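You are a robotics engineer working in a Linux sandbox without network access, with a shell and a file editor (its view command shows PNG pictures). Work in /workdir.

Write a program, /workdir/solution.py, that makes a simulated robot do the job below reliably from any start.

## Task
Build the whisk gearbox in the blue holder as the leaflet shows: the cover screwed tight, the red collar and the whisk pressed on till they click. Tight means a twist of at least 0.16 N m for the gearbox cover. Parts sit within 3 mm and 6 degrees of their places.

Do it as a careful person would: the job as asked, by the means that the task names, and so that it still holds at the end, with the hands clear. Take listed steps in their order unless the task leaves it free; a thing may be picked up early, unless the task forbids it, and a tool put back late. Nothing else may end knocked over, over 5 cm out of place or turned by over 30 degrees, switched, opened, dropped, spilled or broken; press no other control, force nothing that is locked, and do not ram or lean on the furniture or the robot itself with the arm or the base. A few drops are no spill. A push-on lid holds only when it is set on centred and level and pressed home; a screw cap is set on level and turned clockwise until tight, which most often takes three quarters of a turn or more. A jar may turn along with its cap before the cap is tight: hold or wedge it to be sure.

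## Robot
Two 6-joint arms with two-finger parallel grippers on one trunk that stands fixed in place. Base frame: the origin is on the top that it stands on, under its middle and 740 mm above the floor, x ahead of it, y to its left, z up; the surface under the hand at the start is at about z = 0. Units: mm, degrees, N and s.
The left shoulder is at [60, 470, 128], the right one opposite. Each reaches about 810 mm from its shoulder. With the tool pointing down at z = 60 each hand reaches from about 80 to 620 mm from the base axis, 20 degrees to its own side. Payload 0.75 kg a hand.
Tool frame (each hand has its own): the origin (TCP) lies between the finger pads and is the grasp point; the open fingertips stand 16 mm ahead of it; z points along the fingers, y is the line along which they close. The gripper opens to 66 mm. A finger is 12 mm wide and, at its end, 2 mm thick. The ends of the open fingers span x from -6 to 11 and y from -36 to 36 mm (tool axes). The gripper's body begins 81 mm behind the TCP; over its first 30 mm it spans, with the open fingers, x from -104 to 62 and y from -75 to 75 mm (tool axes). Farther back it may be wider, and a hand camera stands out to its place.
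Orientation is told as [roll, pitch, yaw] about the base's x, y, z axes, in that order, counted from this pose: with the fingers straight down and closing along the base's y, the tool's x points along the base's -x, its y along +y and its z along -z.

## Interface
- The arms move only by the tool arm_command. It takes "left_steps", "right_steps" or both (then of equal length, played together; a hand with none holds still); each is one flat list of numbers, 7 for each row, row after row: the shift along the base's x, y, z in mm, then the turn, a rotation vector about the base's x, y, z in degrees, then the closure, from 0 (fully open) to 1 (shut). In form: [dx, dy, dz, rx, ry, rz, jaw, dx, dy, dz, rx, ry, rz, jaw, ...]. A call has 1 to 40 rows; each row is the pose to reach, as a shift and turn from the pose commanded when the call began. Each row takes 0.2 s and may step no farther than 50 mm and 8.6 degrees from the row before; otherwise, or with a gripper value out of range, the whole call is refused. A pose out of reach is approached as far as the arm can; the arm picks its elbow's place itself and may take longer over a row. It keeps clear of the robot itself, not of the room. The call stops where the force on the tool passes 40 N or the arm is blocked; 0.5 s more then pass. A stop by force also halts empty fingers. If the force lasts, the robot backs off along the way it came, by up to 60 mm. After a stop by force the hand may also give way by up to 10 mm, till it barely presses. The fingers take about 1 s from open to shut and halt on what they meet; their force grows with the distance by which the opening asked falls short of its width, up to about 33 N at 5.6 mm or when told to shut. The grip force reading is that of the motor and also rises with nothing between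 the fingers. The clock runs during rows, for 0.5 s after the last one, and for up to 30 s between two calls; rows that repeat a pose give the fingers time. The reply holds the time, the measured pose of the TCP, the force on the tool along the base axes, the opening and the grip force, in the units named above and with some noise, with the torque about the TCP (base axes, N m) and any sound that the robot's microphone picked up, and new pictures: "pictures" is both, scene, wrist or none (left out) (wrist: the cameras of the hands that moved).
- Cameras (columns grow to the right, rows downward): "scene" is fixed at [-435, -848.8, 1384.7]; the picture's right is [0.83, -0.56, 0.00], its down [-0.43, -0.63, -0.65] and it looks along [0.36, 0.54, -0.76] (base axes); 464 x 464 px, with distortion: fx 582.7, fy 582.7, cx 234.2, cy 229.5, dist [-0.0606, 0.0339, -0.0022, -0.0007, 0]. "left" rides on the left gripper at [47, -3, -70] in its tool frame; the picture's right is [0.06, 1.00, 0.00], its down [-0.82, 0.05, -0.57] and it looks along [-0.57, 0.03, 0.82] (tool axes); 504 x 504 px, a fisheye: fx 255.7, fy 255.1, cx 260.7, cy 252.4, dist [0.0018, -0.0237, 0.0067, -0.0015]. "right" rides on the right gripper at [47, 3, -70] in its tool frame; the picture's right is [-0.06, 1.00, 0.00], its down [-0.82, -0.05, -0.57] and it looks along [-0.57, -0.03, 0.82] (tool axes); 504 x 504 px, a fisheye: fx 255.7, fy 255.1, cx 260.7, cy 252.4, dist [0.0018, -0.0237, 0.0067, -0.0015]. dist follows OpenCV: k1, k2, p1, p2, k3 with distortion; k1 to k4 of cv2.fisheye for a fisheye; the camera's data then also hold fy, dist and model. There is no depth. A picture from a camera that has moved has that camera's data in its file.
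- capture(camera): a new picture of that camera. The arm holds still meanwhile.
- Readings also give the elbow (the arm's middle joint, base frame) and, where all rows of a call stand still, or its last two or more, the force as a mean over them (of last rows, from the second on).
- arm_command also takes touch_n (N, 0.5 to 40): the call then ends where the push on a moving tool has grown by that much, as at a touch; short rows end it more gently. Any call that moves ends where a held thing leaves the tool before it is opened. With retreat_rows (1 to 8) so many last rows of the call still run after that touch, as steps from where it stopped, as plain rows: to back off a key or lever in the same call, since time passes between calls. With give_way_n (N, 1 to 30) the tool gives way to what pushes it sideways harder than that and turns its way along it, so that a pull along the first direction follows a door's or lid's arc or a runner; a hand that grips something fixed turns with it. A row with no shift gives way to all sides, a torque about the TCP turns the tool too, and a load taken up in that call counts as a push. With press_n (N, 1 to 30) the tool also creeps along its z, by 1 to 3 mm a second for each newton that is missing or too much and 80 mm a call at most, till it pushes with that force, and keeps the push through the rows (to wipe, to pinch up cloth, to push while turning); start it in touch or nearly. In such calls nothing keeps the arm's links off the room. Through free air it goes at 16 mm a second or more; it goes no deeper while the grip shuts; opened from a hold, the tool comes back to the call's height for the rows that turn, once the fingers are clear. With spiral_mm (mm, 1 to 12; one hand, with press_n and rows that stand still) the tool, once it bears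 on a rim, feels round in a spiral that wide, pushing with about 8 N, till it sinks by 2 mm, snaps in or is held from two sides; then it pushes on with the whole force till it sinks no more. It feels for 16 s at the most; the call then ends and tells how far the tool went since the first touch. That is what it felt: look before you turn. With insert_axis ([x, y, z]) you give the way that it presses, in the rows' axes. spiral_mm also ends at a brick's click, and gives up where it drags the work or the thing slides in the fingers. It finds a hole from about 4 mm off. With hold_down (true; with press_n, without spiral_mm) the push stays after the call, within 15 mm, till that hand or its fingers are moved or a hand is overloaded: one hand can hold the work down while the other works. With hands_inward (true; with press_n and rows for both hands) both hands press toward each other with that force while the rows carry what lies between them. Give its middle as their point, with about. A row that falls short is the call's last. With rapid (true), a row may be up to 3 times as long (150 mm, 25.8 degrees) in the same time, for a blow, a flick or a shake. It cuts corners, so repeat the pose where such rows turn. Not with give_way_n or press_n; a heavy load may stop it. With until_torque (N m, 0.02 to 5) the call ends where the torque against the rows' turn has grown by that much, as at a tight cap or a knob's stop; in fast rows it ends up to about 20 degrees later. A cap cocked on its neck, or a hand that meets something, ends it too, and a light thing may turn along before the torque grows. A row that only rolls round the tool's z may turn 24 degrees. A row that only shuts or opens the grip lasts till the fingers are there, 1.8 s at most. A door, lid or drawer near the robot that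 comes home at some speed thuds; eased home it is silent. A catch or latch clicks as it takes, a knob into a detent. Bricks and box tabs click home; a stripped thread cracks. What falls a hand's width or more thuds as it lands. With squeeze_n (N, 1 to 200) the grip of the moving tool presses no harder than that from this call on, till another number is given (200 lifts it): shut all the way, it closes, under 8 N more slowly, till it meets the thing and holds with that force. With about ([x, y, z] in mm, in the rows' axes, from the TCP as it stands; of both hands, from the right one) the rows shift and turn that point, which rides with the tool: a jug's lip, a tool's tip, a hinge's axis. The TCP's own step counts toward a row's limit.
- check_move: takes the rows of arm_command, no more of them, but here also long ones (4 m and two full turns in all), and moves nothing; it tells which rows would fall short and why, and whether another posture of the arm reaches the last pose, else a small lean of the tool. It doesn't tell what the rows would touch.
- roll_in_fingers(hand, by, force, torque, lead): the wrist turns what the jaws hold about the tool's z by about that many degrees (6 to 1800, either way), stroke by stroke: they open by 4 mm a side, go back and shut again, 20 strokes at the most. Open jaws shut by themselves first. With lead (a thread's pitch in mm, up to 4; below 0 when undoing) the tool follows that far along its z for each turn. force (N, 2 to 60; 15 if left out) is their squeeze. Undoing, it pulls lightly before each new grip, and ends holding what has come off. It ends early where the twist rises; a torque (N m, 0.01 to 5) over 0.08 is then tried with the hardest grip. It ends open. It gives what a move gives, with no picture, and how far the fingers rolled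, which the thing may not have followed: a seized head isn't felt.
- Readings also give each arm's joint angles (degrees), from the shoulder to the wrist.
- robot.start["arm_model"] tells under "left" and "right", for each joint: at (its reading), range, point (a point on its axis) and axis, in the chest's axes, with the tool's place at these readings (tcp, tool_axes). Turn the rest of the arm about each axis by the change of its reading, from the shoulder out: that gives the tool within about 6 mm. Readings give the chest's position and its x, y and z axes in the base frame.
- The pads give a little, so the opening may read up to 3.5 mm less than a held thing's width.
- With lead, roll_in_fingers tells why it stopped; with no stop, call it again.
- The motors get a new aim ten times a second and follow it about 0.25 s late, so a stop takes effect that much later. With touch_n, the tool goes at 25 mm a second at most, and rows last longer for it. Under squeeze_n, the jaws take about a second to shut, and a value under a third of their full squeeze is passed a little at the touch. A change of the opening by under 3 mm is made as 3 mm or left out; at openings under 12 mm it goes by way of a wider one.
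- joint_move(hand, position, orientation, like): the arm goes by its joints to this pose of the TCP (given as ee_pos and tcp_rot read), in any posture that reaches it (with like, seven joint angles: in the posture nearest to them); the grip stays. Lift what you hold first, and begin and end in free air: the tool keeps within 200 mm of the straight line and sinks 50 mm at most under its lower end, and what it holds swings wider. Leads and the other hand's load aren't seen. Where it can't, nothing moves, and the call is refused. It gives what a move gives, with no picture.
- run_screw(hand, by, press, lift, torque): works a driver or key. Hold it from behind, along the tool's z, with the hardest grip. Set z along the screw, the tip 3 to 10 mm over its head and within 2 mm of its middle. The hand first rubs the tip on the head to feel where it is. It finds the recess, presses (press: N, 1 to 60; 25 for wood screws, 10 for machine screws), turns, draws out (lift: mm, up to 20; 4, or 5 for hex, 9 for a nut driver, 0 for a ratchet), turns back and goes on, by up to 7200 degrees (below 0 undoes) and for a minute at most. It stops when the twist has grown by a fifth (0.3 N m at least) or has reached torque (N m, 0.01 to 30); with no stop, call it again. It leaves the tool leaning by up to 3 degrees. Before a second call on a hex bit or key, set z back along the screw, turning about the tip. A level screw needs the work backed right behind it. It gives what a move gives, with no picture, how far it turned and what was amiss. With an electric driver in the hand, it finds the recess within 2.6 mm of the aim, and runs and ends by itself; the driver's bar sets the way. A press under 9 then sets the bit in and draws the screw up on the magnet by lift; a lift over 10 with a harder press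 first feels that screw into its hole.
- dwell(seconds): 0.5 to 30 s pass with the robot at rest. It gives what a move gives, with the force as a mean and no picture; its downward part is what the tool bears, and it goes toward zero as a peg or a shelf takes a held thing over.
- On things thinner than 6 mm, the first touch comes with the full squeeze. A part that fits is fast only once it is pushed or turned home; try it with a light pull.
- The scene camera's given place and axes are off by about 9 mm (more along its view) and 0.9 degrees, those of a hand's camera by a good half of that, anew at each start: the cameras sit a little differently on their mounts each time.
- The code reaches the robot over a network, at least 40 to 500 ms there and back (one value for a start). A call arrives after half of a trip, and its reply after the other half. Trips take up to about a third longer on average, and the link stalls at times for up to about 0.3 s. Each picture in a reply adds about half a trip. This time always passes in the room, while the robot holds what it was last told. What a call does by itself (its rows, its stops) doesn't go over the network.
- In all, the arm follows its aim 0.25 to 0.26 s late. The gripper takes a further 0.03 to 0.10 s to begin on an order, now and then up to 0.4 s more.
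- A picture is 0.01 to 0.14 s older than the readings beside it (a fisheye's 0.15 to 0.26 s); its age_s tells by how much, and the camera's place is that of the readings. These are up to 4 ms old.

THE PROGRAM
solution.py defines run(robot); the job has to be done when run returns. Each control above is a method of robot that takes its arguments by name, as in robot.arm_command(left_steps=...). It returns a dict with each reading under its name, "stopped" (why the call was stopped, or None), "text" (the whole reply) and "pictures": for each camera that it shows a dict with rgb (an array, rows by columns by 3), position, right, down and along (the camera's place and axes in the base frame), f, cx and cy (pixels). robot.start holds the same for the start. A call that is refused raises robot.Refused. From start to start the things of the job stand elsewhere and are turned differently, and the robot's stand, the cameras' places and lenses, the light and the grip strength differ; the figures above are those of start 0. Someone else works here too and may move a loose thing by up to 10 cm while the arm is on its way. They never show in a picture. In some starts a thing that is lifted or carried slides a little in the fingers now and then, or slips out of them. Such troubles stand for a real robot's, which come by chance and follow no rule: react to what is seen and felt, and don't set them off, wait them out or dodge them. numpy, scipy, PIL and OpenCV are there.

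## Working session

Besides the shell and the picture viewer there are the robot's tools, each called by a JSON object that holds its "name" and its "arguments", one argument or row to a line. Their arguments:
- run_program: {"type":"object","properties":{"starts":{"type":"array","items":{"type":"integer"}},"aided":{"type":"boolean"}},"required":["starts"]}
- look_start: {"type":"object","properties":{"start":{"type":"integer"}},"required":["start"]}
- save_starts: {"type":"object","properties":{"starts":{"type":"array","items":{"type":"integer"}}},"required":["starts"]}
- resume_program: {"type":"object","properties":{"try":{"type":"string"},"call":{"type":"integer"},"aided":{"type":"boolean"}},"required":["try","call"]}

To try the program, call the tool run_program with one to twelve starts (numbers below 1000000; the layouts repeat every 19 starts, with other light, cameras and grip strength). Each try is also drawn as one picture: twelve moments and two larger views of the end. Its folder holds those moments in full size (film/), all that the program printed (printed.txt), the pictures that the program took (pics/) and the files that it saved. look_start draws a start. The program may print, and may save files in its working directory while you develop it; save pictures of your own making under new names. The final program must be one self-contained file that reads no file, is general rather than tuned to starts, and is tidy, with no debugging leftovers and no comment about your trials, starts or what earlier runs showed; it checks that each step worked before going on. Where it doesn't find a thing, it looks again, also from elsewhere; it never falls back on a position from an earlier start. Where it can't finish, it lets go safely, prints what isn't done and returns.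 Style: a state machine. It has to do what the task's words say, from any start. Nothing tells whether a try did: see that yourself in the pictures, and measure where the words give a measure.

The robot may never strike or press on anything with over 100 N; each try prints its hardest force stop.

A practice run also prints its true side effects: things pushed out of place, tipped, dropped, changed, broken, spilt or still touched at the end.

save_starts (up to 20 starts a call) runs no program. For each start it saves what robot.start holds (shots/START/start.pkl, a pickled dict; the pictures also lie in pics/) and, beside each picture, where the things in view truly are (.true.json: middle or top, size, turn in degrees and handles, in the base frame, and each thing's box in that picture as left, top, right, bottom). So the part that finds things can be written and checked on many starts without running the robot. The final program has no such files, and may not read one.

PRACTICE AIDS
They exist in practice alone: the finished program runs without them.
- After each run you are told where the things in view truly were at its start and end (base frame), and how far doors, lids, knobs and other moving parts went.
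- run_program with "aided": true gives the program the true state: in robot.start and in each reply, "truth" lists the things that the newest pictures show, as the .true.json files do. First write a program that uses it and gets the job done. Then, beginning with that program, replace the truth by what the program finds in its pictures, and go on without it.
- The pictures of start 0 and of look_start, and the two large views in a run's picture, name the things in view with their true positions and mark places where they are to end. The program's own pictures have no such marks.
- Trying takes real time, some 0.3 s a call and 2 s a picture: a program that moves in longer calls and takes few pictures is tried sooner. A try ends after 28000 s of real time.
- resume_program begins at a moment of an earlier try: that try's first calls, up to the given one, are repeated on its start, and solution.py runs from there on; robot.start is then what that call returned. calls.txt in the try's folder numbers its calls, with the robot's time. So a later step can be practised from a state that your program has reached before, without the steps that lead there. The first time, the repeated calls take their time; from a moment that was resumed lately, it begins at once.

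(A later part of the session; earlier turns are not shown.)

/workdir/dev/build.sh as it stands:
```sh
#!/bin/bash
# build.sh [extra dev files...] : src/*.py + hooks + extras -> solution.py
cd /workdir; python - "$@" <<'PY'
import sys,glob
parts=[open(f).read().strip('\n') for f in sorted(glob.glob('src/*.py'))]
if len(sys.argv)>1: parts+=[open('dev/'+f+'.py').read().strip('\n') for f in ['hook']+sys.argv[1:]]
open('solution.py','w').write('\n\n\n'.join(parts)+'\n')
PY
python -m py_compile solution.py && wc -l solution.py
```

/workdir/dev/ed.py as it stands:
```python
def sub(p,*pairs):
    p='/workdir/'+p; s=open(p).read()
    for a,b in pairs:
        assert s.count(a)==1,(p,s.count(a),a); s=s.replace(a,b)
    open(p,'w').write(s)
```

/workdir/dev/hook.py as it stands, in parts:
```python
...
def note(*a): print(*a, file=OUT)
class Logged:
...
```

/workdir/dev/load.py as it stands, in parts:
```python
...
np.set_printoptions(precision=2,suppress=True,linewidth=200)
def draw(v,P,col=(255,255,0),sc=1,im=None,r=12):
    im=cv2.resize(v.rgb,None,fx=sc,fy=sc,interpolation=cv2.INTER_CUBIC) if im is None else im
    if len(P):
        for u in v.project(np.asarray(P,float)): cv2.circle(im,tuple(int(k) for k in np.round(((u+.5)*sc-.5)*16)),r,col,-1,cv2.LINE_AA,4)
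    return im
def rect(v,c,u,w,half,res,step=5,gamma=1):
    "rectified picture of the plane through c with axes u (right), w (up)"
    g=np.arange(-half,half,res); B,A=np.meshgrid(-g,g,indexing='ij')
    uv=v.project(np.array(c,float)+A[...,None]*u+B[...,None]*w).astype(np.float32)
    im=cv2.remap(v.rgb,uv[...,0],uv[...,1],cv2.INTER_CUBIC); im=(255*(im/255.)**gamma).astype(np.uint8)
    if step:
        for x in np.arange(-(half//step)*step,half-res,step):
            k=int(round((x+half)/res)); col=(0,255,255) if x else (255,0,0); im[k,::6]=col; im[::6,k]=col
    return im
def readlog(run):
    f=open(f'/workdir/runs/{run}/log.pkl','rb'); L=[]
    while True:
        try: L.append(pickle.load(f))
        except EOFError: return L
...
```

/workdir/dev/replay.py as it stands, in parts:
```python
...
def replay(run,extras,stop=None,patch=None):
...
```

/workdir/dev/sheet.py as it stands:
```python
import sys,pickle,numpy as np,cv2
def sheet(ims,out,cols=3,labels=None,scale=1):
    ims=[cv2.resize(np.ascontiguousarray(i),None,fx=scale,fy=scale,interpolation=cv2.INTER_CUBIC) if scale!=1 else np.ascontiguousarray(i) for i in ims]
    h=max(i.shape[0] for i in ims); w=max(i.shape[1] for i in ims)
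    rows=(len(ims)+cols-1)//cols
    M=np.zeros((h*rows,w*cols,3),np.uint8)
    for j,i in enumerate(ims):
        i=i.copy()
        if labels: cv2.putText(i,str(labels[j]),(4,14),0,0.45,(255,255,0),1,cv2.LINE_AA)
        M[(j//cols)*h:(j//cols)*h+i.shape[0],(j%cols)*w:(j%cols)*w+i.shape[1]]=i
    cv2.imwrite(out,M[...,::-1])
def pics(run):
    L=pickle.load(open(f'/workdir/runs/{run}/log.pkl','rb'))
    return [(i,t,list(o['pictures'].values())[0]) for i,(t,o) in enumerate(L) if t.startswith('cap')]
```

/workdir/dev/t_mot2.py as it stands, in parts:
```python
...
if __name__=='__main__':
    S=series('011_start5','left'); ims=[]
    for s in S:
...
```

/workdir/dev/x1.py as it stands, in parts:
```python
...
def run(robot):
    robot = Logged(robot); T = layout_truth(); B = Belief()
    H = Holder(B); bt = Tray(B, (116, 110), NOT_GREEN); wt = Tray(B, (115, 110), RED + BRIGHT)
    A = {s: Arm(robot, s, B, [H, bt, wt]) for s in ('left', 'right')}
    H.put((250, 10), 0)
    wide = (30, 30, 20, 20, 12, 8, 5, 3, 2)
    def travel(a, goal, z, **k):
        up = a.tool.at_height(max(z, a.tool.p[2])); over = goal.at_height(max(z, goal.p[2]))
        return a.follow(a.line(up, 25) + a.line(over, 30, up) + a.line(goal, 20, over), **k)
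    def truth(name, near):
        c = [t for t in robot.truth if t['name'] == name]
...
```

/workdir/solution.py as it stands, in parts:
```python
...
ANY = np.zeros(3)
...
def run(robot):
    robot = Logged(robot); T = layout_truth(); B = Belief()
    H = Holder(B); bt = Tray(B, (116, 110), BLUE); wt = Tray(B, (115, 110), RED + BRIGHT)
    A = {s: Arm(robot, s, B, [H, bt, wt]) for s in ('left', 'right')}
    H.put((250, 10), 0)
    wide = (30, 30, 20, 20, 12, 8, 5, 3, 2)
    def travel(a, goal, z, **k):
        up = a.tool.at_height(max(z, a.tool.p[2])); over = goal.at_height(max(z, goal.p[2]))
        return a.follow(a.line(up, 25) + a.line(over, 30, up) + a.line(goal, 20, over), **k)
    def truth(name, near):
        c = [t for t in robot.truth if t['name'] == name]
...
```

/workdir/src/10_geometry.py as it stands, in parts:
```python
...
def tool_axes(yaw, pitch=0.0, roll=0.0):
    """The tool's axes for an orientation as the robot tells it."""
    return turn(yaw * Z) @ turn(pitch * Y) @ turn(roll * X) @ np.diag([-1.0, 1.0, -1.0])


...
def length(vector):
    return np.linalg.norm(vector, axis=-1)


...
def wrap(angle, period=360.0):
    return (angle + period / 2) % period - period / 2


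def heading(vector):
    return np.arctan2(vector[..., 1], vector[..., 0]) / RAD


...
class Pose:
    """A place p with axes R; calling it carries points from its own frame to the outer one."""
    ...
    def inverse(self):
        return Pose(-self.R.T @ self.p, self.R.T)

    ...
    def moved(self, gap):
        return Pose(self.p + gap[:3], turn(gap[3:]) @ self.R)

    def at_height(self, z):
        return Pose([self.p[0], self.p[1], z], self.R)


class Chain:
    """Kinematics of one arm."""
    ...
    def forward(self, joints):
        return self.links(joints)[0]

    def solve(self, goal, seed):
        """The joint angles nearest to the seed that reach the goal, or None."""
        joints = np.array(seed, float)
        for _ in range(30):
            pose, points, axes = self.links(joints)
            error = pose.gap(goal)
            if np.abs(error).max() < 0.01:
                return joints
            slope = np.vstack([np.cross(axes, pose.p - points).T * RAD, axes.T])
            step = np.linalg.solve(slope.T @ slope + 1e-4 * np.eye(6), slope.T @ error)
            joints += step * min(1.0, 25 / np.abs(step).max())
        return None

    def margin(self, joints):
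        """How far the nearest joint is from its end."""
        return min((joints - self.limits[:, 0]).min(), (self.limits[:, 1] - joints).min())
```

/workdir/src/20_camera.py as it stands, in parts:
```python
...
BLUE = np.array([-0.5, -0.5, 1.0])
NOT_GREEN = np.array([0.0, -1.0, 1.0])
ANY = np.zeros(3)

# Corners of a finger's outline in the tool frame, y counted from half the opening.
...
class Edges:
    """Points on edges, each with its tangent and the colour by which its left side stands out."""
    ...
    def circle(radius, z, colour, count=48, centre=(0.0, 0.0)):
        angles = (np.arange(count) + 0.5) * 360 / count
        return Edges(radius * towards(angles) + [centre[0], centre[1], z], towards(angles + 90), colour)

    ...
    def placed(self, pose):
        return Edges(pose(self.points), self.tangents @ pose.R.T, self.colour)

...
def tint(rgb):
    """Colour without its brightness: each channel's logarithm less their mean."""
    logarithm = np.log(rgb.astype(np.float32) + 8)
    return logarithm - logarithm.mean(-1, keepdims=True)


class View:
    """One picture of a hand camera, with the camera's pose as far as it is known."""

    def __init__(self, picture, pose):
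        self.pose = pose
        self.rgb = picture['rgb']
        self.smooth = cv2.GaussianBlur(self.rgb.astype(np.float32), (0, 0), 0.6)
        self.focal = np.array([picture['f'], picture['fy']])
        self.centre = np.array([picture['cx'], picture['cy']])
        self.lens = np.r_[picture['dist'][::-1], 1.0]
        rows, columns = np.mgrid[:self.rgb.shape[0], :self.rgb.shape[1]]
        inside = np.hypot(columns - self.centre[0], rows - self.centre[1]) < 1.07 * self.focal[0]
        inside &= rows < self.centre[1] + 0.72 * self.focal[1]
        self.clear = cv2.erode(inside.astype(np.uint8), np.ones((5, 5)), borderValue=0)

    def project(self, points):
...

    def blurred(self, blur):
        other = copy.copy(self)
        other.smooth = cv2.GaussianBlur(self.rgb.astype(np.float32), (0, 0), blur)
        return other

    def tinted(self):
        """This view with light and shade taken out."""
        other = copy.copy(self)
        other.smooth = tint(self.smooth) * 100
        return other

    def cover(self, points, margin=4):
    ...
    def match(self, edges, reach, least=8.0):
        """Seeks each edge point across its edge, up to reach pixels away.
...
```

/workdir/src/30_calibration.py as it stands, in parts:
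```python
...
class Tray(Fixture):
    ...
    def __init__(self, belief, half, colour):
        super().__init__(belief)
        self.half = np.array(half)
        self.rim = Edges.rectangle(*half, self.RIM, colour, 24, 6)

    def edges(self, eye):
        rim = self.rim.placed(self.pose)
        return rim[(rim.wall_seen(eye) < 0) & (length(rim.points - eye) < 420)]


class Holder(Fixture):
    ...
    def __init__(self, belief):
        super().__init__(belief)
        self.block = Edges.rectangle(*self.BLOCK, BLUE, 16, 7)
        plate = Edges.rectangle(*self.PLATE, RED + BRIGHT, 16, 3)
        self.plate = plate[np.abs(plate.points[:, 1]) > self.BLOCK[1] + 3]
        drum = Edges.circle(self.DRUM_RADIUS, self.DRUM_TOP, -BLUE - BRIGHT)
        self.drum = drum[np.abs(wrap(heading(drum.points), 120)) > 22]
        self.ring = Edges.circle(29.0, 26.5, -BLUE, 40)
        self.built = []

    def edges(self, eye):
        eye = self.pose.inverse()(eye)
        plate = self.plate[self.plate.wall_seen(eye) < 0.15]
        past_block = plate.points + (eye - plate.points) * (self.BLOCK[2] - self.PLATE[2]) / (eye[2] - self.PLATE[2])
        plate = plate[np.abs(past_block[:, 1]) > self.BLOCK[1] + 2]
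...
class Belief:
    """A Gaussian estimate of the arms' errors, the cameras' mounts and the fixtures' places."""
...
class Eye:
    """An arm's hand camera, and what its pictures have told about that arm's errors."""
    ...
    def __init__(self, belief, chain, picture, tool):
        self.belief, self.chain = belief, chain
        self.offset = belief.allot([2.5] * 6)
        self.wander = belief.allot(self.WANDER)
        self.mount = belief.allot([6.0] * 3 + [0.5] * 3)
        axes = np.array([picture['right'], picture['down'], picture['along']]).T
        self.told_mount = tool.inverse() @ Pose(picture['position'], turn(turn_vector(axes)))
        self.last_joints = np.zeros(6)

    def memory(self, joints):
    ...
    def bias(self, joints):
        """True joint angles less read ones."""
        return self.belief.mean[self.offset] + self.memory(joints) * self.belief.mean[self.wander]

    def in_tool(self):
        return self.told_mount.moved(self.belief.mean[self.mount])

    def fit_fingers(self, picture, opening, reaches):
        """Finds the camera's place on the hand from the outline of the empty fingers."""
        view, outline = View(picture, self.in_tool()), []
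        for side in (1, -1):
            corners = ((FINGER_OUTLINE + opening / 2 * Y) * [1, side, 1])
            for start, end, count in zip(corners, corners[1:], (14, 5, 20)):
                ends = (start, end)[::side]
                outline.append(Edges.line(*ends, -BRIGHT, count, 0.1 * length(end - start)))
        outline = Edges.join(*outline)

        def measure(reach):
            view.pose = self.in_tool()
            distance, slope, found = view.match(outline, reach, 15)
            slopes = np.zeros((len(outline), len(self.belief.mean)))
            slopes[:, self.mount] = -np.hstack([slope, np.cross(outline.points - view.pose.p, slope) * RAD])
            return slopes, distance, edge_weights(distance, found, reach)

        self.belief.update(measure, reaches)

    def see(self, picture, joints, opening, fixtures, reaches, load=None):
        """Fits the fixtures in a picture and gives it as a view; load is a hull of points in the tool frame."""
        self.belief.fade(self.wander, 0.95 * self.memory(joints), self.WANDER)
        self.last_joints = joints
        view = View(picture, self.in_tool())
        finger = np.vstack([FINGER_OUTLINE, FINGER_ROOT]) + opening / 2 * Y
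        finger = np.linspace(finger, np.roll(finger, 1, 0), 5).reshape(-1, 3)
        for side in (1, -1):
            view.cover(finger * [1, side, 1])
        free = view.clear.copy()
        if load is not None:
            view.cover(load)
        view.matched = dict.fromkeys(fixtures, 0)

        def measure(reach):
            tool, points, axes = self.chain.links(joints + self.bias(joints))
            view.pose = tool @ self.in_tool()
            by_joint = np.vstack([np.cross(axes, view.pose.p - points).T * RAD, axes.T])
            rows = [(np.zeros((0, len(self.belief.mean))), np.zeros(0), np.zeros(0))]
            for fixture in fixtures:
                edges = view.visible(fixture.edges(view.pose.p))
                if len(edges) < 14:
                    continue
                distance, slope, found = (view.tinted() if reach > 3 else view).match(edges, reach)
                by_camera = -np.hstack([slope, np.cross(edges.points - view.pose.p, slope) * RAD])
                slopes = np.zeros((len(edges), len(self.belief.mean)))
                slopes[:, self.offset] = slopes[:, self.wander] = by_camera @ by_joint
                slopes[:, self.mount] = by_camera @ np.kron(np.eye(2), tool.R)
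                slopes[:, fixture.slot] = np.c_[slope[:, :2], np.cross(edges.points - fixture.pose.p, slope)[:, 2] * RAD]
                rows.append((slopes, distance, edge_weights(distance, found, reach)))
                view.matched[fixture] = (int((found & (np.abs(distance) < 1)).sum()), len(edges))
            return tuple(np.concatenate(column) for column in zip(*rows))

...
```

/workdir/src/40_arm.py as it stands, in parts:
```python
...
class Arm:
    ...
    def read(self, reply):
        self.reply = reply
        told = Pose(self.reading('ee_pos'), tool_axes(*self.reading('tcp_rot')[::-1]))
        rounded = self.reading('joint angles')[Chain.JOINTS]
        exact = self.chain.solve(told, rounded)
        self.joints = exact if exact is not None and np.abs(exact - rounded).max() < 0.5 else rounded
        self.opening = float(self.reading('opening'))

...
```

View /workdir/v/a.png

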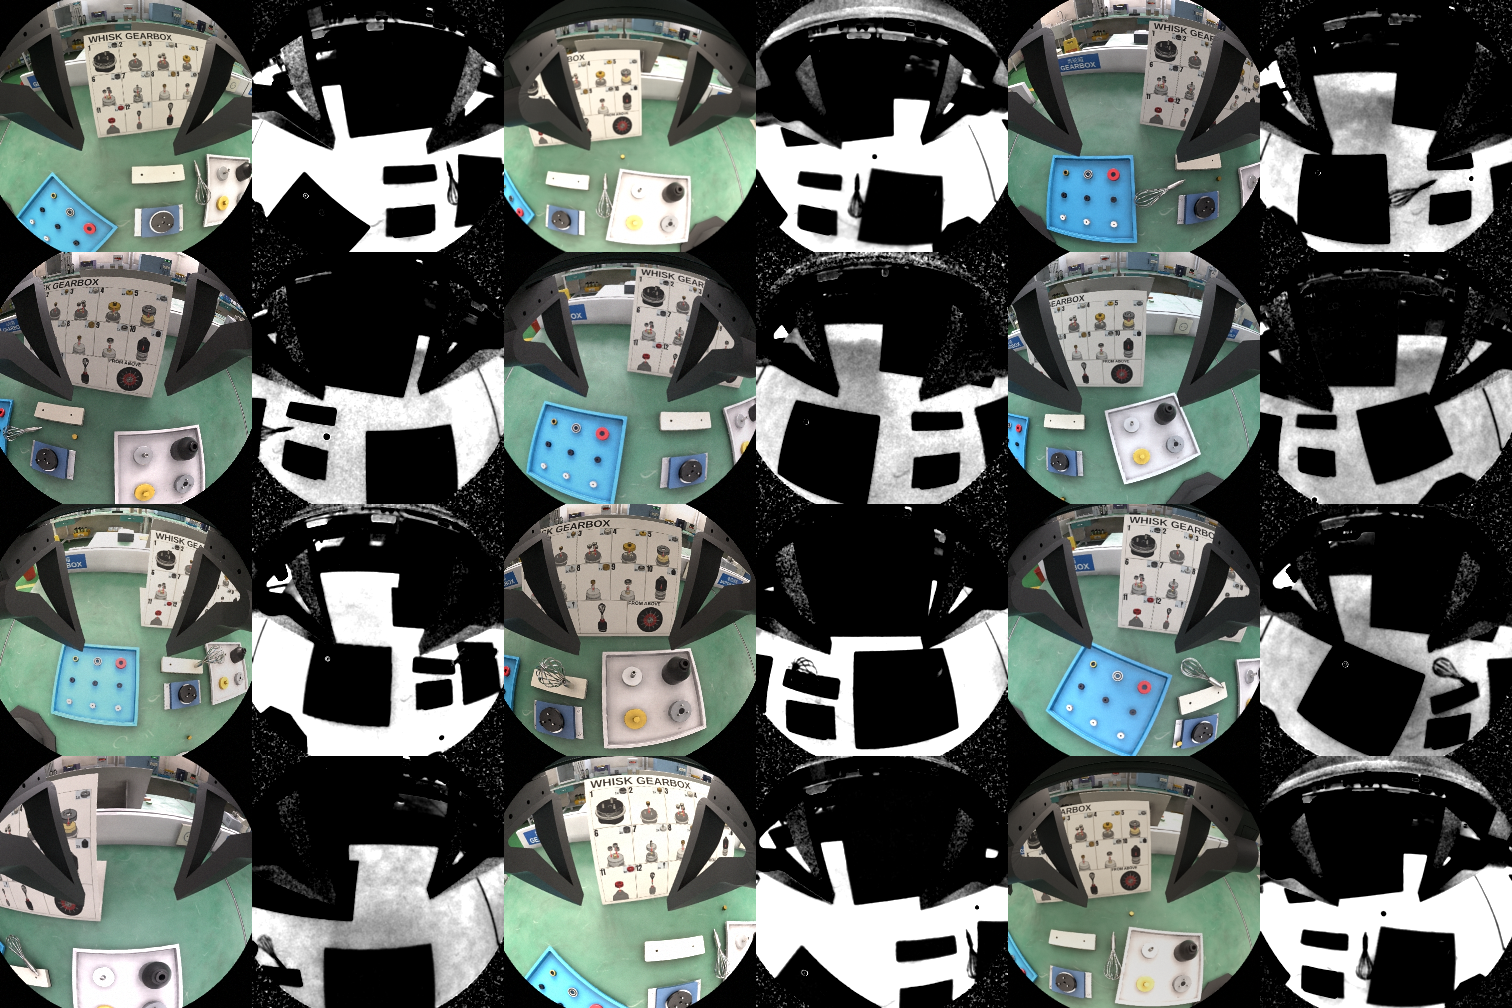

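```bash
cd /workdir; python - <<'E'
import sys; sys.path.insert(0,'dev')
from ed import sub
sub('src/20_camera.py',("NOT_GREEN = np.array([0.0, -1.0, 1.0])\nANY = np.zeros(3)","ANY = np.zeros(3)\nBENCH = np.array([112.5, 150.0, 131.5])"),
('''class View:
    """One picture of a hand camera, with the camera's pose as far as it is known."""

    def __init__(self, picture, pose):
        self.pose = pose
        self.rgb = picture['rgb']
        self.smooth = cv2.GaussianBlur(self.rgb.astype(np.float32), (0, 0), 0.6)
''','''def greenness(rgb):
    """1 on the bare bench, falling to 0 on anything that is not green."""
    shade, bench = tint(rgb), tint(BENCH)
    return np.clip(((shade[..., 1:2] - shade[..., ::2]) / (bench[1] - bench[::2])).min(-1), 0, 1)


def white_balance(rgb):
    """The gains that give the bench in a picture its standard colour."""
    colours = cv2.blur(rgb, (5, 5)).reshape(-1, 3).astype(np.float32)
    bench = colours[(greenness(colours) > 0.2) & (colours[:, 1] > 70) & (colours[:, 1] > 1.1 * colours[:, 0])]
    return BENCH / np.median(bench, 0) if len(bench) > 2000 else np.ones(3)


class View:
    """One picture of a hand camera, with the camera's pose as far as it is known."""

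    def __init__(self, picture, pose, gains):
        self.pose = pose
        self.rgb = (picture['rgb'] * gains).astype(np.float32)
        self.smooth = cv2.GaussianBlur(self.rgb, (0, 0), 0.6)
'''),
('''    def blurred(self, blur):
        other = copy.copy(self)
        other.smooth = cv2.GaussianBlur(self.rgb.astype(np.float32), (0, 0), blur)
        return other

    def tinted(self):
        """This view with light and shade taken out."""
        other = copy.copy(self)
        other.smooth = tint(self.smooth) * 100
        return other
''','''    def showing(self, image):
        """This view with another image in place of its picture."""
        other = copy.copy(self)
        other.smooth = image.astype(np.float32)
        return other

    def blurred(self, blur):
        return self.showing(cv2.GaussianBlur(self.rgb, (0, 0), blur))
'''))
sub('src/30_calibration.py',
("        self.half = np.array(half)\n","        self.half, self.colour = np.array(half), colour\n"),
('''    def edges(self, eye):
        rim = self.rim.placed(self.pose)
''','''    def coarse(self, view):
        """The view in which to seek the edges from afar: only what stands out from the bench shows."""
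        return view.showing(-60 * greenness(view.smooth)[..., None] * self.colour / (self.colour @ self.colour))

    def edges(self, eye):
        rim = self.rim.placed(self.pose)
'''),
('''        self.ring = Edges.circle(29.0, 26.5, -BLUE, 40)
        self.built = []
''','''        self.built = []

    def coarse(self, view):
        """The view in which to seek the edges from afar: light and shade are taken out."""
        return view.showing(100 * tint(view.smooth))
'''),
("        self.last_joints = np.zeros(6)\n","        self.gains = white_balance(picture['rgb'])\n        self.last_joints = np.zeros(6)\n"),
("view, outline = View(picture, self.in_tool()), []","view, outline = View(picture, self.in_tool(), self.gains), []"),
("        view = View(picture, self.in_tool())\n","        view = View(picture, self.in_tool(), self.gains)\n"),
("        view.matched = dict.fromkeys(fixtures, 0)\n","        view.matched = dict.fromkeys(fixtures, 0)\n        coarse = {fixture: fixture.coarse(view) for fixture in fixtures}\n"),
("                distance, slope, found = (view.tinted() if reach > 3 else view).match(edges, reach)\n","                coarse[fixture].pose = view.pose\n                distance, slope, found = (coarse[fixture] if reach > 3 else view).match(edges, reach)\n"))
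sub('dev/x1.py',("(116, 110), NOT_GREEN)","(116, 110), BLUE)"))
sub('dev/load.py',("im=cv2.resize(v.rgb,None","im=cv2.resize(u8(v.rgb),None"),("im=cv2.remap(v.rgb,","im=cv2.remap(u8(v.rgb),"),("def draw(","def u8(a): return np.clip(a,0,255).astype(np.uint8)\ndef draw("))
E
cd dev; cat > t_tray.py <<'E'
from replay import *
for run in ('013_start5','013_start24','011_start24','011_start5'):
    V,L=replay(run,['x1'],stop=10)
    print([list(V[k].matched.values()) for k in (3,4,5,7,8,9) if k in V])
E
python t_tray.py; cat ../runs/013_start5/out.txt | cut -c1-260 | head -30; grep -c . ../runs/013_start5/calls.txt; tail -5 ../runs/013_start5/calls.txt | cut -c1-200
```

```text
[[(100, 100)], [(117, 117)], [(34, 35), (79, 79)], [(102, 102), (17, 17)], [(115, 115), (21, 21)], [(39, 39), (70, 70), 0]]
[[(108, 112)], [(113, 113)], [(39, 39), (80, 80)], [(102, 102), (18, 18)], [(110, 110), (17, 17)], [(40, 40), (69, 69), 0]]
[[(111, 112)], [(110, 110)], [(36, 37), (80, 80)], [(102, 102), (18, 18)], [(109, 109), (17, 17)], [(38, 38), (70, 70), 0]]
[[(100, 100)], [(115, 115)], [(34, 35), (79, 79)], [(102, 102), (17, 17)], [(114, 114), (20, 20)], [(39, 39), (71, 71), 0]]
dict_values([(34, 35), (79, 79)])
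dict_values([(39, 39), (46, 70), 0])
===== brass pinion call 10
found [465.2 101.8   0.1] 0.9791666666666666 ([461.0, 98.0, 9.0], 0, 29.0)
found [465.2 102.7   0.1] 0.9583333333333334 err [ -1.4   5.1 -11.4   0.8   1.1   0.1]
16 grasp err [-0.5  0.5  0.4 -0.1 -0.1 -0.2] [ 8.8 -7.2 -2.4]
gripped 10.1 28.7 in hand [ 2.2 -0.3 27.7] 0.3888888888888889 ([462.0, 98.0, 9.0], 1, 29.0)
over 19 part [-0.2 -0.2 52.3 -0.2 -0.3  0.1] inh [ 2.3 -0.4 27.5] 0.72 F [ 0.4 -1.   2.7] op 10.1 ([250.0, 10.0, 62.0], 0, 15.0) (69, 69) None
hover 22 part [ 2.4  1.7 40.4  0.2 -0.1  0.1] inh [ 2.5 -0.2 27.3] 0.68 F [-3.1  7.2 -1.5] op 10.1 ([252.0, 12.0, 50.0], 0, 15.0) (71, 71) None
spiral 23 part [-0.7  0.1 27.  -0.9 -1.2  0.1] inh [ 2.5 -0.5 27. ] 0.42 F [-0.3  1.2 -0.1] op 10.1 ([249.0, 11.0, 36.0], 4, 15.0) (66, 66) stopped in row 10 (left hand): it sank and bears again, or is held from two sides; the commanded pose is now the measure
    9.6 the left tool went since the first touch: [-4.8, 2.6, -9.1] | stopped in row 10 (left hand): it sank and bears again, or is held from two sides; the commanded pose is now the measured one
released 16.1 [ 2.9 -0.5 53.8] 
RESULT [-1.2  1.7 32.3] 1.0 ([250.0, 10.0, 36.0], 0, 15.0)
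===== white planet gear call 25
found [142.  162.6   4. ] 1.0 ([140.0, 163.0, 9.0], 0, -72.0)
found [141.9 162.5   4. ] 1.0 err [-1.9  0.4  0.6  0.  -0.2  0.4]
28 grasp err [-0.5  1.2 -0.5  0.   0.2 -0.2] [ 0.3 -1.4  3.7]
gripped 11.9 28.5 in hand [ 3.1 -0.  17.4] 1.0 ([140.0, 164.0, 9.0], 0, -73.0)
over 31 part [-0.5 -0.  51.   0.4  0.2  0.2] inh [ 3.  -0.  17.4] 1.0 F [-0.2 -1.9  2.4] op 11.9 ([262.0, 10.0, 56.0], 1, -43.0) (89, 90) None
hover 36 part [ 0.4  3.1 50.7  0.1 -0.  -0.1] inh [ 3.  -0.  17.5] 1.0 F [ 0.2 -0.5 -3.9] op 11.9 ([263.0, 13.0, 56.0], 0, -43.0) (90, 91) None
spiral 37 part [ 1.4 -0.6 35.5 -1.3 -0.6 -0.2] inh [ 2.8 -0.  17.3] 1.0 F [ 3.7 -7.7  6.1] op 11.9 ([263.0, 9.0, 41.0], 0, -44.0) (82, 82) stopped in row 10 (left hand): it sank and bears again, or is held from two sides; the commanded pose is now the measured
    5.3 the left tool went since the first touch: [-0.3, 0.4, -8.8] | stopped in row 10 (left hand): it sank and bears again, or is held from two sides; the commanded pose is now the measured one
released 21.7 [ 4.2 -0.6 52.3] 
RESULT [-1.  -0.5 39.9] 1.0 ([263.0, 9.0, 41.0], 0, -43.0)
===== white planet gear call 39
found [121.3 224.6   4. ] 1.0 ([119.0, 224.0, 9.0], 0, -72.0)
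found [121.4 224.6   4. ] 1.0 err [ 1.1  0.   1.9 -0.2  0.1  0.3]
42 grasp err [-0.2  0.6  0.3 -0.2  0.1  0.2] [ 0.1 -0.5  3. ]
gripped 11.9 28.6 in hand [ 3.1 -0.2 17.3] 1.0 ([120.0, 226.0, 9.0], 2, -76.0)
over 45 part [ 0.1  0.3 49.3  0.5  0.9  0.2] inh [ 3.1 -0.2 17.3] 1.0 F [ 1.3 -0.9  3.3] op 11.9 ([244.0, 22.0, 55.0], 2, -106.0) (44, 44) None
220
216 642.3 s arm_command
217 644.9 s arm_command
218 647.2 s arm_command
219 649.6 s arm_command
220 654.1 s arm_command
```

```bash
cd /workdir/dev; cat > t_parts.py <<'E'
from load import *
ims=[];lab=[]
L=readlog('011_start5'); import re
out=open('/workdir/runs/011_start5/out.txt').read()
calls=[(m.group(1),int(m.group(2))) for m in re.finditer(r'===== (.*) call (\d+)',out)]
seen=set()
for name,c in calls:
    if name in seen: continue
    seen.add(name)
    for i in range(c+1,c+6):
        if i<len(L) and L[i][2].get('pictures'):
            p=list(L[i][2]['pictures'].values())[0]; ims.append(p['rgb'][::-1,::-1][195:405,140:350]); lab.append(name); break
sheet(ims,'/workdir/v/a.png',5,lab,1.5)
ims=[]
for n,h in ((0,'right'),(2,'right'),(4,'right'),(9,'right'),(11,'right'),(3,'left'),(15,'right'),(18,'right'),(12,'left'),(16,'right')):
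    s=pickle.load(open(f'/workdir/shots/{n}/start.pkl','rb')); t=[t for t in json.load(open(f'/workdir/shots/{n}/pics/000_{h}.true.json'))['things'] if t['name']=='wire whisk'][0]
    b=t['box']; c=np.clip([(b[0]+b[2])//2,(b[1]+b[3])//2],75,429); ims.append(s['pictures'][h]['rgb'][c[1]-75:c[1]+75,c[0]-75:c[0]+75][::-1,::-1])
sheet(ims,'/workdir/v/b.png',5,None,2)
E
python t_parts.py
```

```text
(no output)
```

View /workdir/v/a.png

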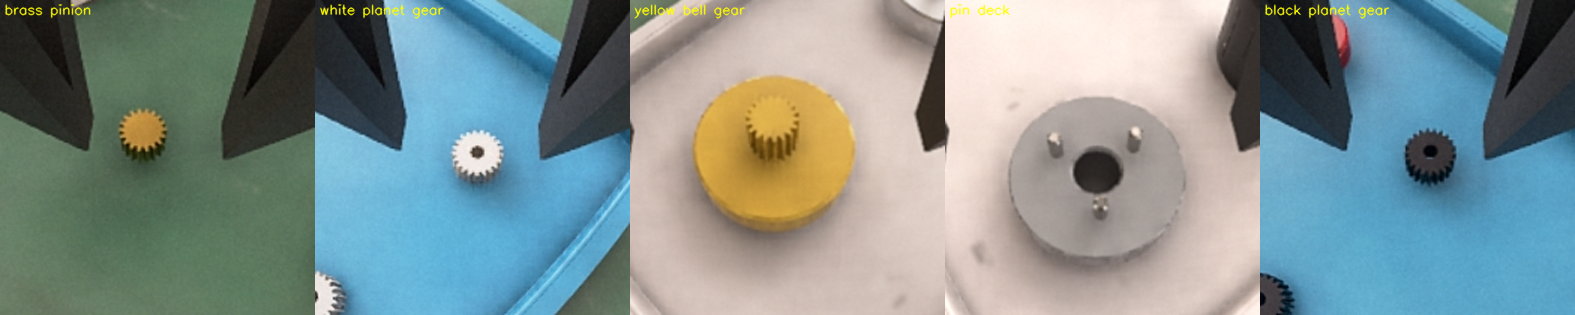

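View /workdir/v/b.png

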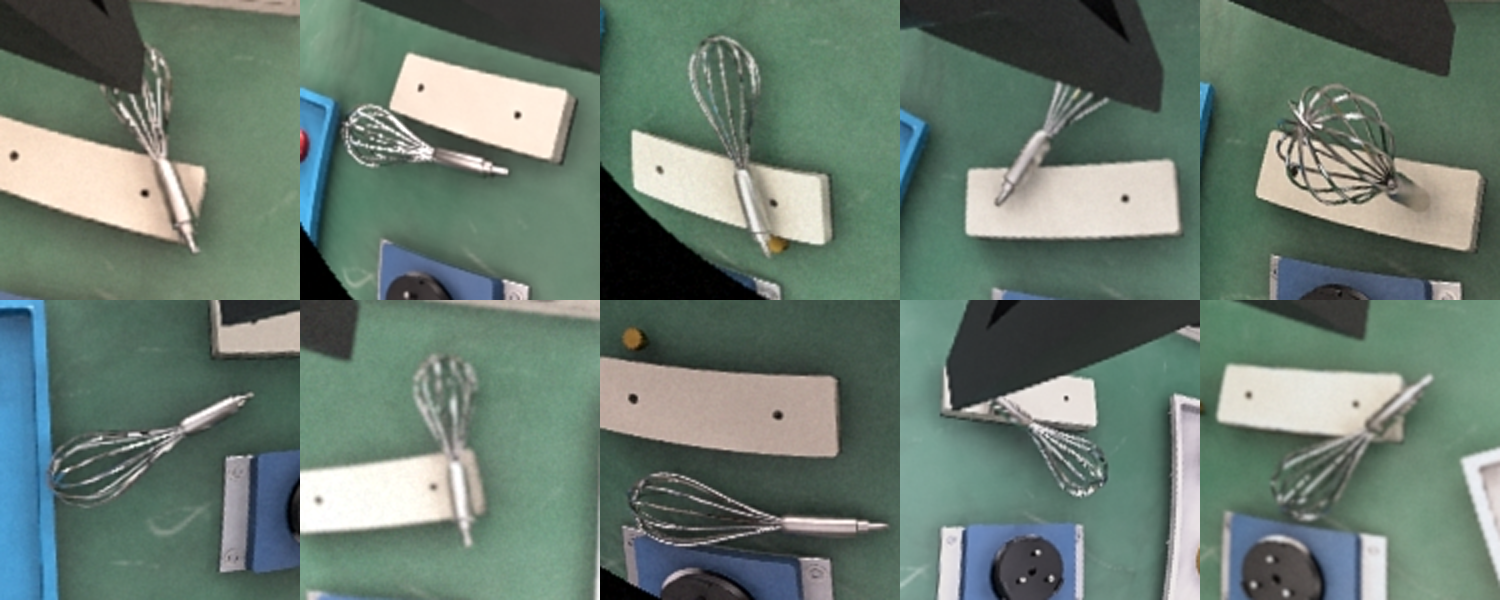

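```bash
cd /workdir; python - <<'E'
import sys; sys.path.insert(0,'dev')
from ed import sub
sub('src/10_geometry.py',
('''    def margin(self, joints):
        """How far the nearest joint is from its end."""
        return min((joints - self.limits[:, 0]).min(), (self.limits[:, 1] - joints).min())
''','''    def reach(self, goal):
        """The joint angles for the goal with the elbow and the forearm's upper side up, or None."""
        seed = self.zero.copy()
        seed[0] += self.axes[0][2] * wrap(heading(goal.p - self.shoulder) - heading(self.tool.p - self.shoulder))
        joints = self.solve(goal, seed)
        if joints is None:
            return None
        if abs(wrap(joints[3])) > 90:
            joints[3:] = joints[3] + 180, -joints[4], joints[5] + 180
        joints = wrap(joints)
        return joints if (joints > self.limits[:, 0] + 6).all() and (joints < self.limits[:, 1] - 6).all() else None

    def sweep(self, first, last, pace):
        """Poses on the way by the joints from first to last, about pace mm apart."""
        coarse = [self.forward(joints) for joints in np.linspace(first, last, 7)]
        gaps = np.array([a.gap(b) for a, b in zip(coarse, coarse[1:])])
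        count = int(np.ceil(6 * max(length(gaps[:, :3]).max() / pace, length(gaps[:, 3:]).max() / 6.5, 1 / 6)))
        return [self.forward(joints) for joints in np.linspace(first, last, count + 1)[1:]]


class Obstacle:
    """An upright box with rounded edges that stands on the bench; it may lean along its x."""

    def __init__(self, pose, top, half=(0.0, 0.0), radius=0.0, lean=0.0):
        self.frame, self.top, self.half, self.radius, self.lean = pose.inverse(), top, np.array(half), radius, lean

    def distances(self, points):
        local = self.frame(points)
        local[..., 0] -= self.lean * points[..., 2]
        aside = length(np.maximum(np.abs(local[..., :2]) - self.half, 0)) - self.radius
        return np.maximum(aside, points[..., 2] - self.top)


def clearances(points, obstacles):
    """How far the points stay from each obstacle."""
    return np.array([obstacle.distances(points).min() for obstacle in obstacles])
'''),
('''            step = np.linalg.solve(slope.T @ slope + 1e-4 * np.eye(6), slope.T @ error)
            joints += step * min(1.0, 25 / np.abs(step).max())
''','''            step = np.linalg.solve(slope.T @ slope + 1e-4 * np.eye(6), slope.T @ error)
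            joints += step * min(1.0, 25 / np.abs(step[:5]).max())
'''),("for _ in range(30):\n            pose, points","for _ in range(20):\n            pose, points"))
E
cat > src/40_arm.py <<'E'
# ---------------------------------------------------------------- arms

FINGERTIP = np.array([4.1, 0.0, 15.6])
FULL_OPENING = 66.0


class Trouble(Exception):
    """A step did not work out; it may be tried again."""


def hand_outline(opening):
    """Points on the fingers, the gripper's body and the wrist, in the tool frame."""
    z = np.r_[np.arange(16, -20, -4), np.arange(-24, -81, -8)]
    levels = [-81, -45, -15, 0, 16]
    back, front, thickness = (np.interp(z, levels, sizes) for sizes in
                              ([-30, -23, -12.5, -7, -1], [30, 21, 15, 12, 9.3], [42, 33, 16, 9, 2.5]))
    fingers = [np.stack([x, side * (opening / 2 + y), z], 1) for side in (1, -1)
               for x in (back, (back + front) / 2, front) for y in (0 * z, thickness)]
    body = np.stack(np.meshgrid(np.linspace(-104, 62, 9), np.linspace(-75, 75, 8), [-81, -125]), -1).reshape(-1, 3)
    camera = [[x, y, -60] for x in (42, 66) for y in (-20, 0, 20)]
    return np.vstack([*fingers, body, camera, *(Edges.circle(50, z, ANY, 10).points for z in (-160, -200, -240))])


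class Arm:
    """Moves one hand to true poses, allowing for the arm's errors and its joints' friction."""

    MOST_ROWS = 40

    def __init__(self, robot, side, bench):
        self.robot, self.side, self.bench = robot, side, bench
        self.chain = Chain(robot.start, side)
        self.sign = np.sign(self.chain.shoulder[1])
        self.home = Pose([240, 300 * self.sign, 200], tool_axes(-20 * self.sign))
        self.lead = np.zeros(6)
        self.asked_opening = FULL_OPENING
        self.load = None
        self.read(robot.start)
        self.eye = Eye(bench.belief, self.chain, robot.start['pictures'][side], self.chain.forward(self.joints))

    def read(self, reply):
        self.reply, self.picture = reply, (reply.get('pictures') or {}).get(self.side)
        told = Pose(self.reading('ee_pos'), tool_axes(*self.reading('tcp_rot')[::-1]))
        rounded = self.reading('joint angles')[Chain.JOINTS]
        exact = self.chain.solve(told, rounded)
        self.joints = exact if exact is not None and np.abs(exact - rounded).max() < 0.5 else rounded
        self.opening = float(self.reading('opening'))

    def reading(self, name):
        return np.array(self.reply[f'{self.side}_{name}'], float)

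    @property
    def true_joints(self):
        return self.joints + self.eye.bias(self.joints)

    @property
    def tool(self):
        return self.chain.forward(self.true_joints)

    def play(self, pose):
        """How far each joint's aim must lead it before friction lets it move."""
        return np.array([0.14, 0.0017 * length((pose.p - self.chain.shoulder)[:2]), 0.37, 0.17, 0.18, 0.12])

    def line(self, goal, pace, start=None):
        """Poses along the straight way to the goal, at most pace mm apart."""
        start = start or self.tool
        gap = start.gap(goal)
        count = int(np.ceil(max(length(gap[:3]) / pace, length(gap[3:]) / 5, 1)))
        return [start.moved(gap * k / count) for k in range(1, count + 1)]

    def rows(self, poses):
        """The rows that take the tool through these poses, and the joints' aims in the last."""
        joints, true, lead = self.joints, self.true_joints, self.lead
        origin, rows = self.chain.forward(joints + lead), []
        for pose in poses:
            true = self.chain.solve(pose, true)
            if true is None:
                raise Trouble('a place is out of reach')
            following = true - self.eye.bias(true - self.eye.bias(joints))
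            play = self.play(pose)
            lead = np.clip(np.clip(lead, -play, play) + 12 * (following - joints), -play, play)
            joints = following
            rows.append([*origin.gap(self.chain.forward(joints + lead)), 1 - self.asked_opening / FULL_OPENING])
        return np.array(rows), joints + lead

    def steps(self, rows):
        return {f'{self.side}_steps': [float(value) for value in np.ravel(rows)]}

    def follow(self, poses, look=False, rest=1, contact=False, **options):
        """Plays the poses, one a row; with contact, the hand may end pressed against something."""
        while len(poses) + rest + look > self.MOST_ROWS:
            self.follow(poses[:28], rest=0, **options)
            poses = poses[28:]
        rows, aims = self.rows(poses + poses[-1:] * (rest + look))
        self.read(self.robot.arm_command(**self.steps(rows), pictures='wrist' if look else 'none', **options))
        play = np.inf if contact else self.play(poses[-1])
        self.lead = np.clip(aims - self.joints, -play, play)
        if self.reply['stopped']:
            self.lead = np.zeros(6)
            raise Trouble(self.reply['stopped'])

    def move(self, goal, pace=30.0, **options):
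        self.follow(self.line(goal, pace), **options)

    def settle(self, goal, tolerance, pace=4.0):
        """Moves to the goal and corrects till it is within the tolerance along the tool's axes."""
        for _ in range(6):
            self.move(goal, pace)
            if (np.abs((goal.p - self.tool.p) @ goal.R) < tolerance).all():
                return

    def stand(self, rows=3, look=False, **options):
        """A call whose rows stand still."""
        row = [0, 0, 0, 0, 0, 0, 1 - self.asked_opening / FULL_OPENING]
        self.read(self.robot.arm_command(**self.steps([row] * rows), pictures='wrist' if look else 'none', **options))

    def set_opening(self, opening, **options):
        """Works the fingers while the hand stands still."""
        self.asked_opening = min(opening, FULL_OPENING)
        self.stand(**options)

    def look(self, reaches=(10, 6, 4, 3, 2, 2)):
        """The hand camera's view from where the arm stands."""
        picture, self.picture = self.picture or self.robot.capture(camera=self.side)['pictures'][self.side], None
        return self.eye.see(picture, self.joints, self.opening, self.bench.fixtures(), reaches, self.load)

    def awkwardness(self, pose, rise=0.0, twist=0.0):
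        """How ill the pose, and one as much higher as rise, suit the arm; twist is the wrist's roll wished for."""
        joints = self.chain.reach(pose + rise * Z)
        if joints is None or joints[2] < 20 or (rise and self.chain.reach(pose) is None):
            return np.inf
        return (max(0.0, 60 - joints[2]) / 12) ** 2 + ((joints[5] - twist) / 70) ** 2

    def route(self, goal, obstacles):
        """Poses that go up, across as low as is safe, and down to the goal."""
        start, best, least = self.tool, None, np.inf
        outline = hand_outline(max(self.opening, self.asked_opening))
        outline = outline if self.load is None else np.vstack([outline, self.load])
        for detour in ([], [self.home]):
            for height in np.arange(min(start.p[2], goal.p[2]), 300, 15):
                up, *others = (pose.at_height(max(height, pose.p[2])) for pose in (start, *detour, goal))
                joints = [self.chain.solve(up, self.true_joints)] + [self.chain.reach(pose) for pose in others]
                if any(angles is None for angles in joints) or height / 2 > least:
                    break
                across = [pose for ends in zip(joints, joints[1:]) for pose in self.chain.sweep(*ends, 30)]
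                room = clearances(np.array([pose(outline) for pose in [up] + across]), obstacles)
                cost = np.square(np.maximum(0, 25 - room)).sum() + height / 2 + 100 * len(detour)
                if room.min() > 2 and cost < least:
                    best, least = self.line(up, 15) + across + self.line(goal, 15, across[-1]), cost
        return best

    def can_follow(self, poses):
        """Whether the robot expects to get through these poses."""
        rows, _ = self.rows(poses)
        rows = rows[::-(len(rows) // self.MOST_ROWS + 1)][::-1]
        return 'fall short' not in self.robot.check_move(**self.steps(rows))['text']

    def travel(self, goal, obstacles, onward=(), **options):
        """Goes to the goal if there is a way there and on through the onward poses; tells whether it did."""
        poses = self.route(goal, obstacles)
        if poses is None or not self.can_follow(poses + list(onward)):
            return False
        self.follow(poses, **options)
        return True
E
cat > dev/x3.py <<'E'
class Bench:
    def __init__(s): s.belief = Belief()
    def fixtures(s): return []
def run(robot):
    robot = Logged(robot); B = Bench()
    A = {s: Arm(robot, s, B) for s in ('left', 'right')}
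    obs = [Obstacle(Pose([0, 0, 0]), 600, radius=55)]
    for s, a in A.items():
        note(s, a.tool.p, a.travel(Pose([330, 220 * a.sign, 230], tool_axes(0)), obs, look=True), a.tool.p)
    for s, a in A.items():
        note(a.travel(Pose([200, 220 * a.sign, 230], tool_axes(0, 20)), obs, look=True), a.tool.p)
E
dev/build.sh x3
```

```text
834 solution.py
```

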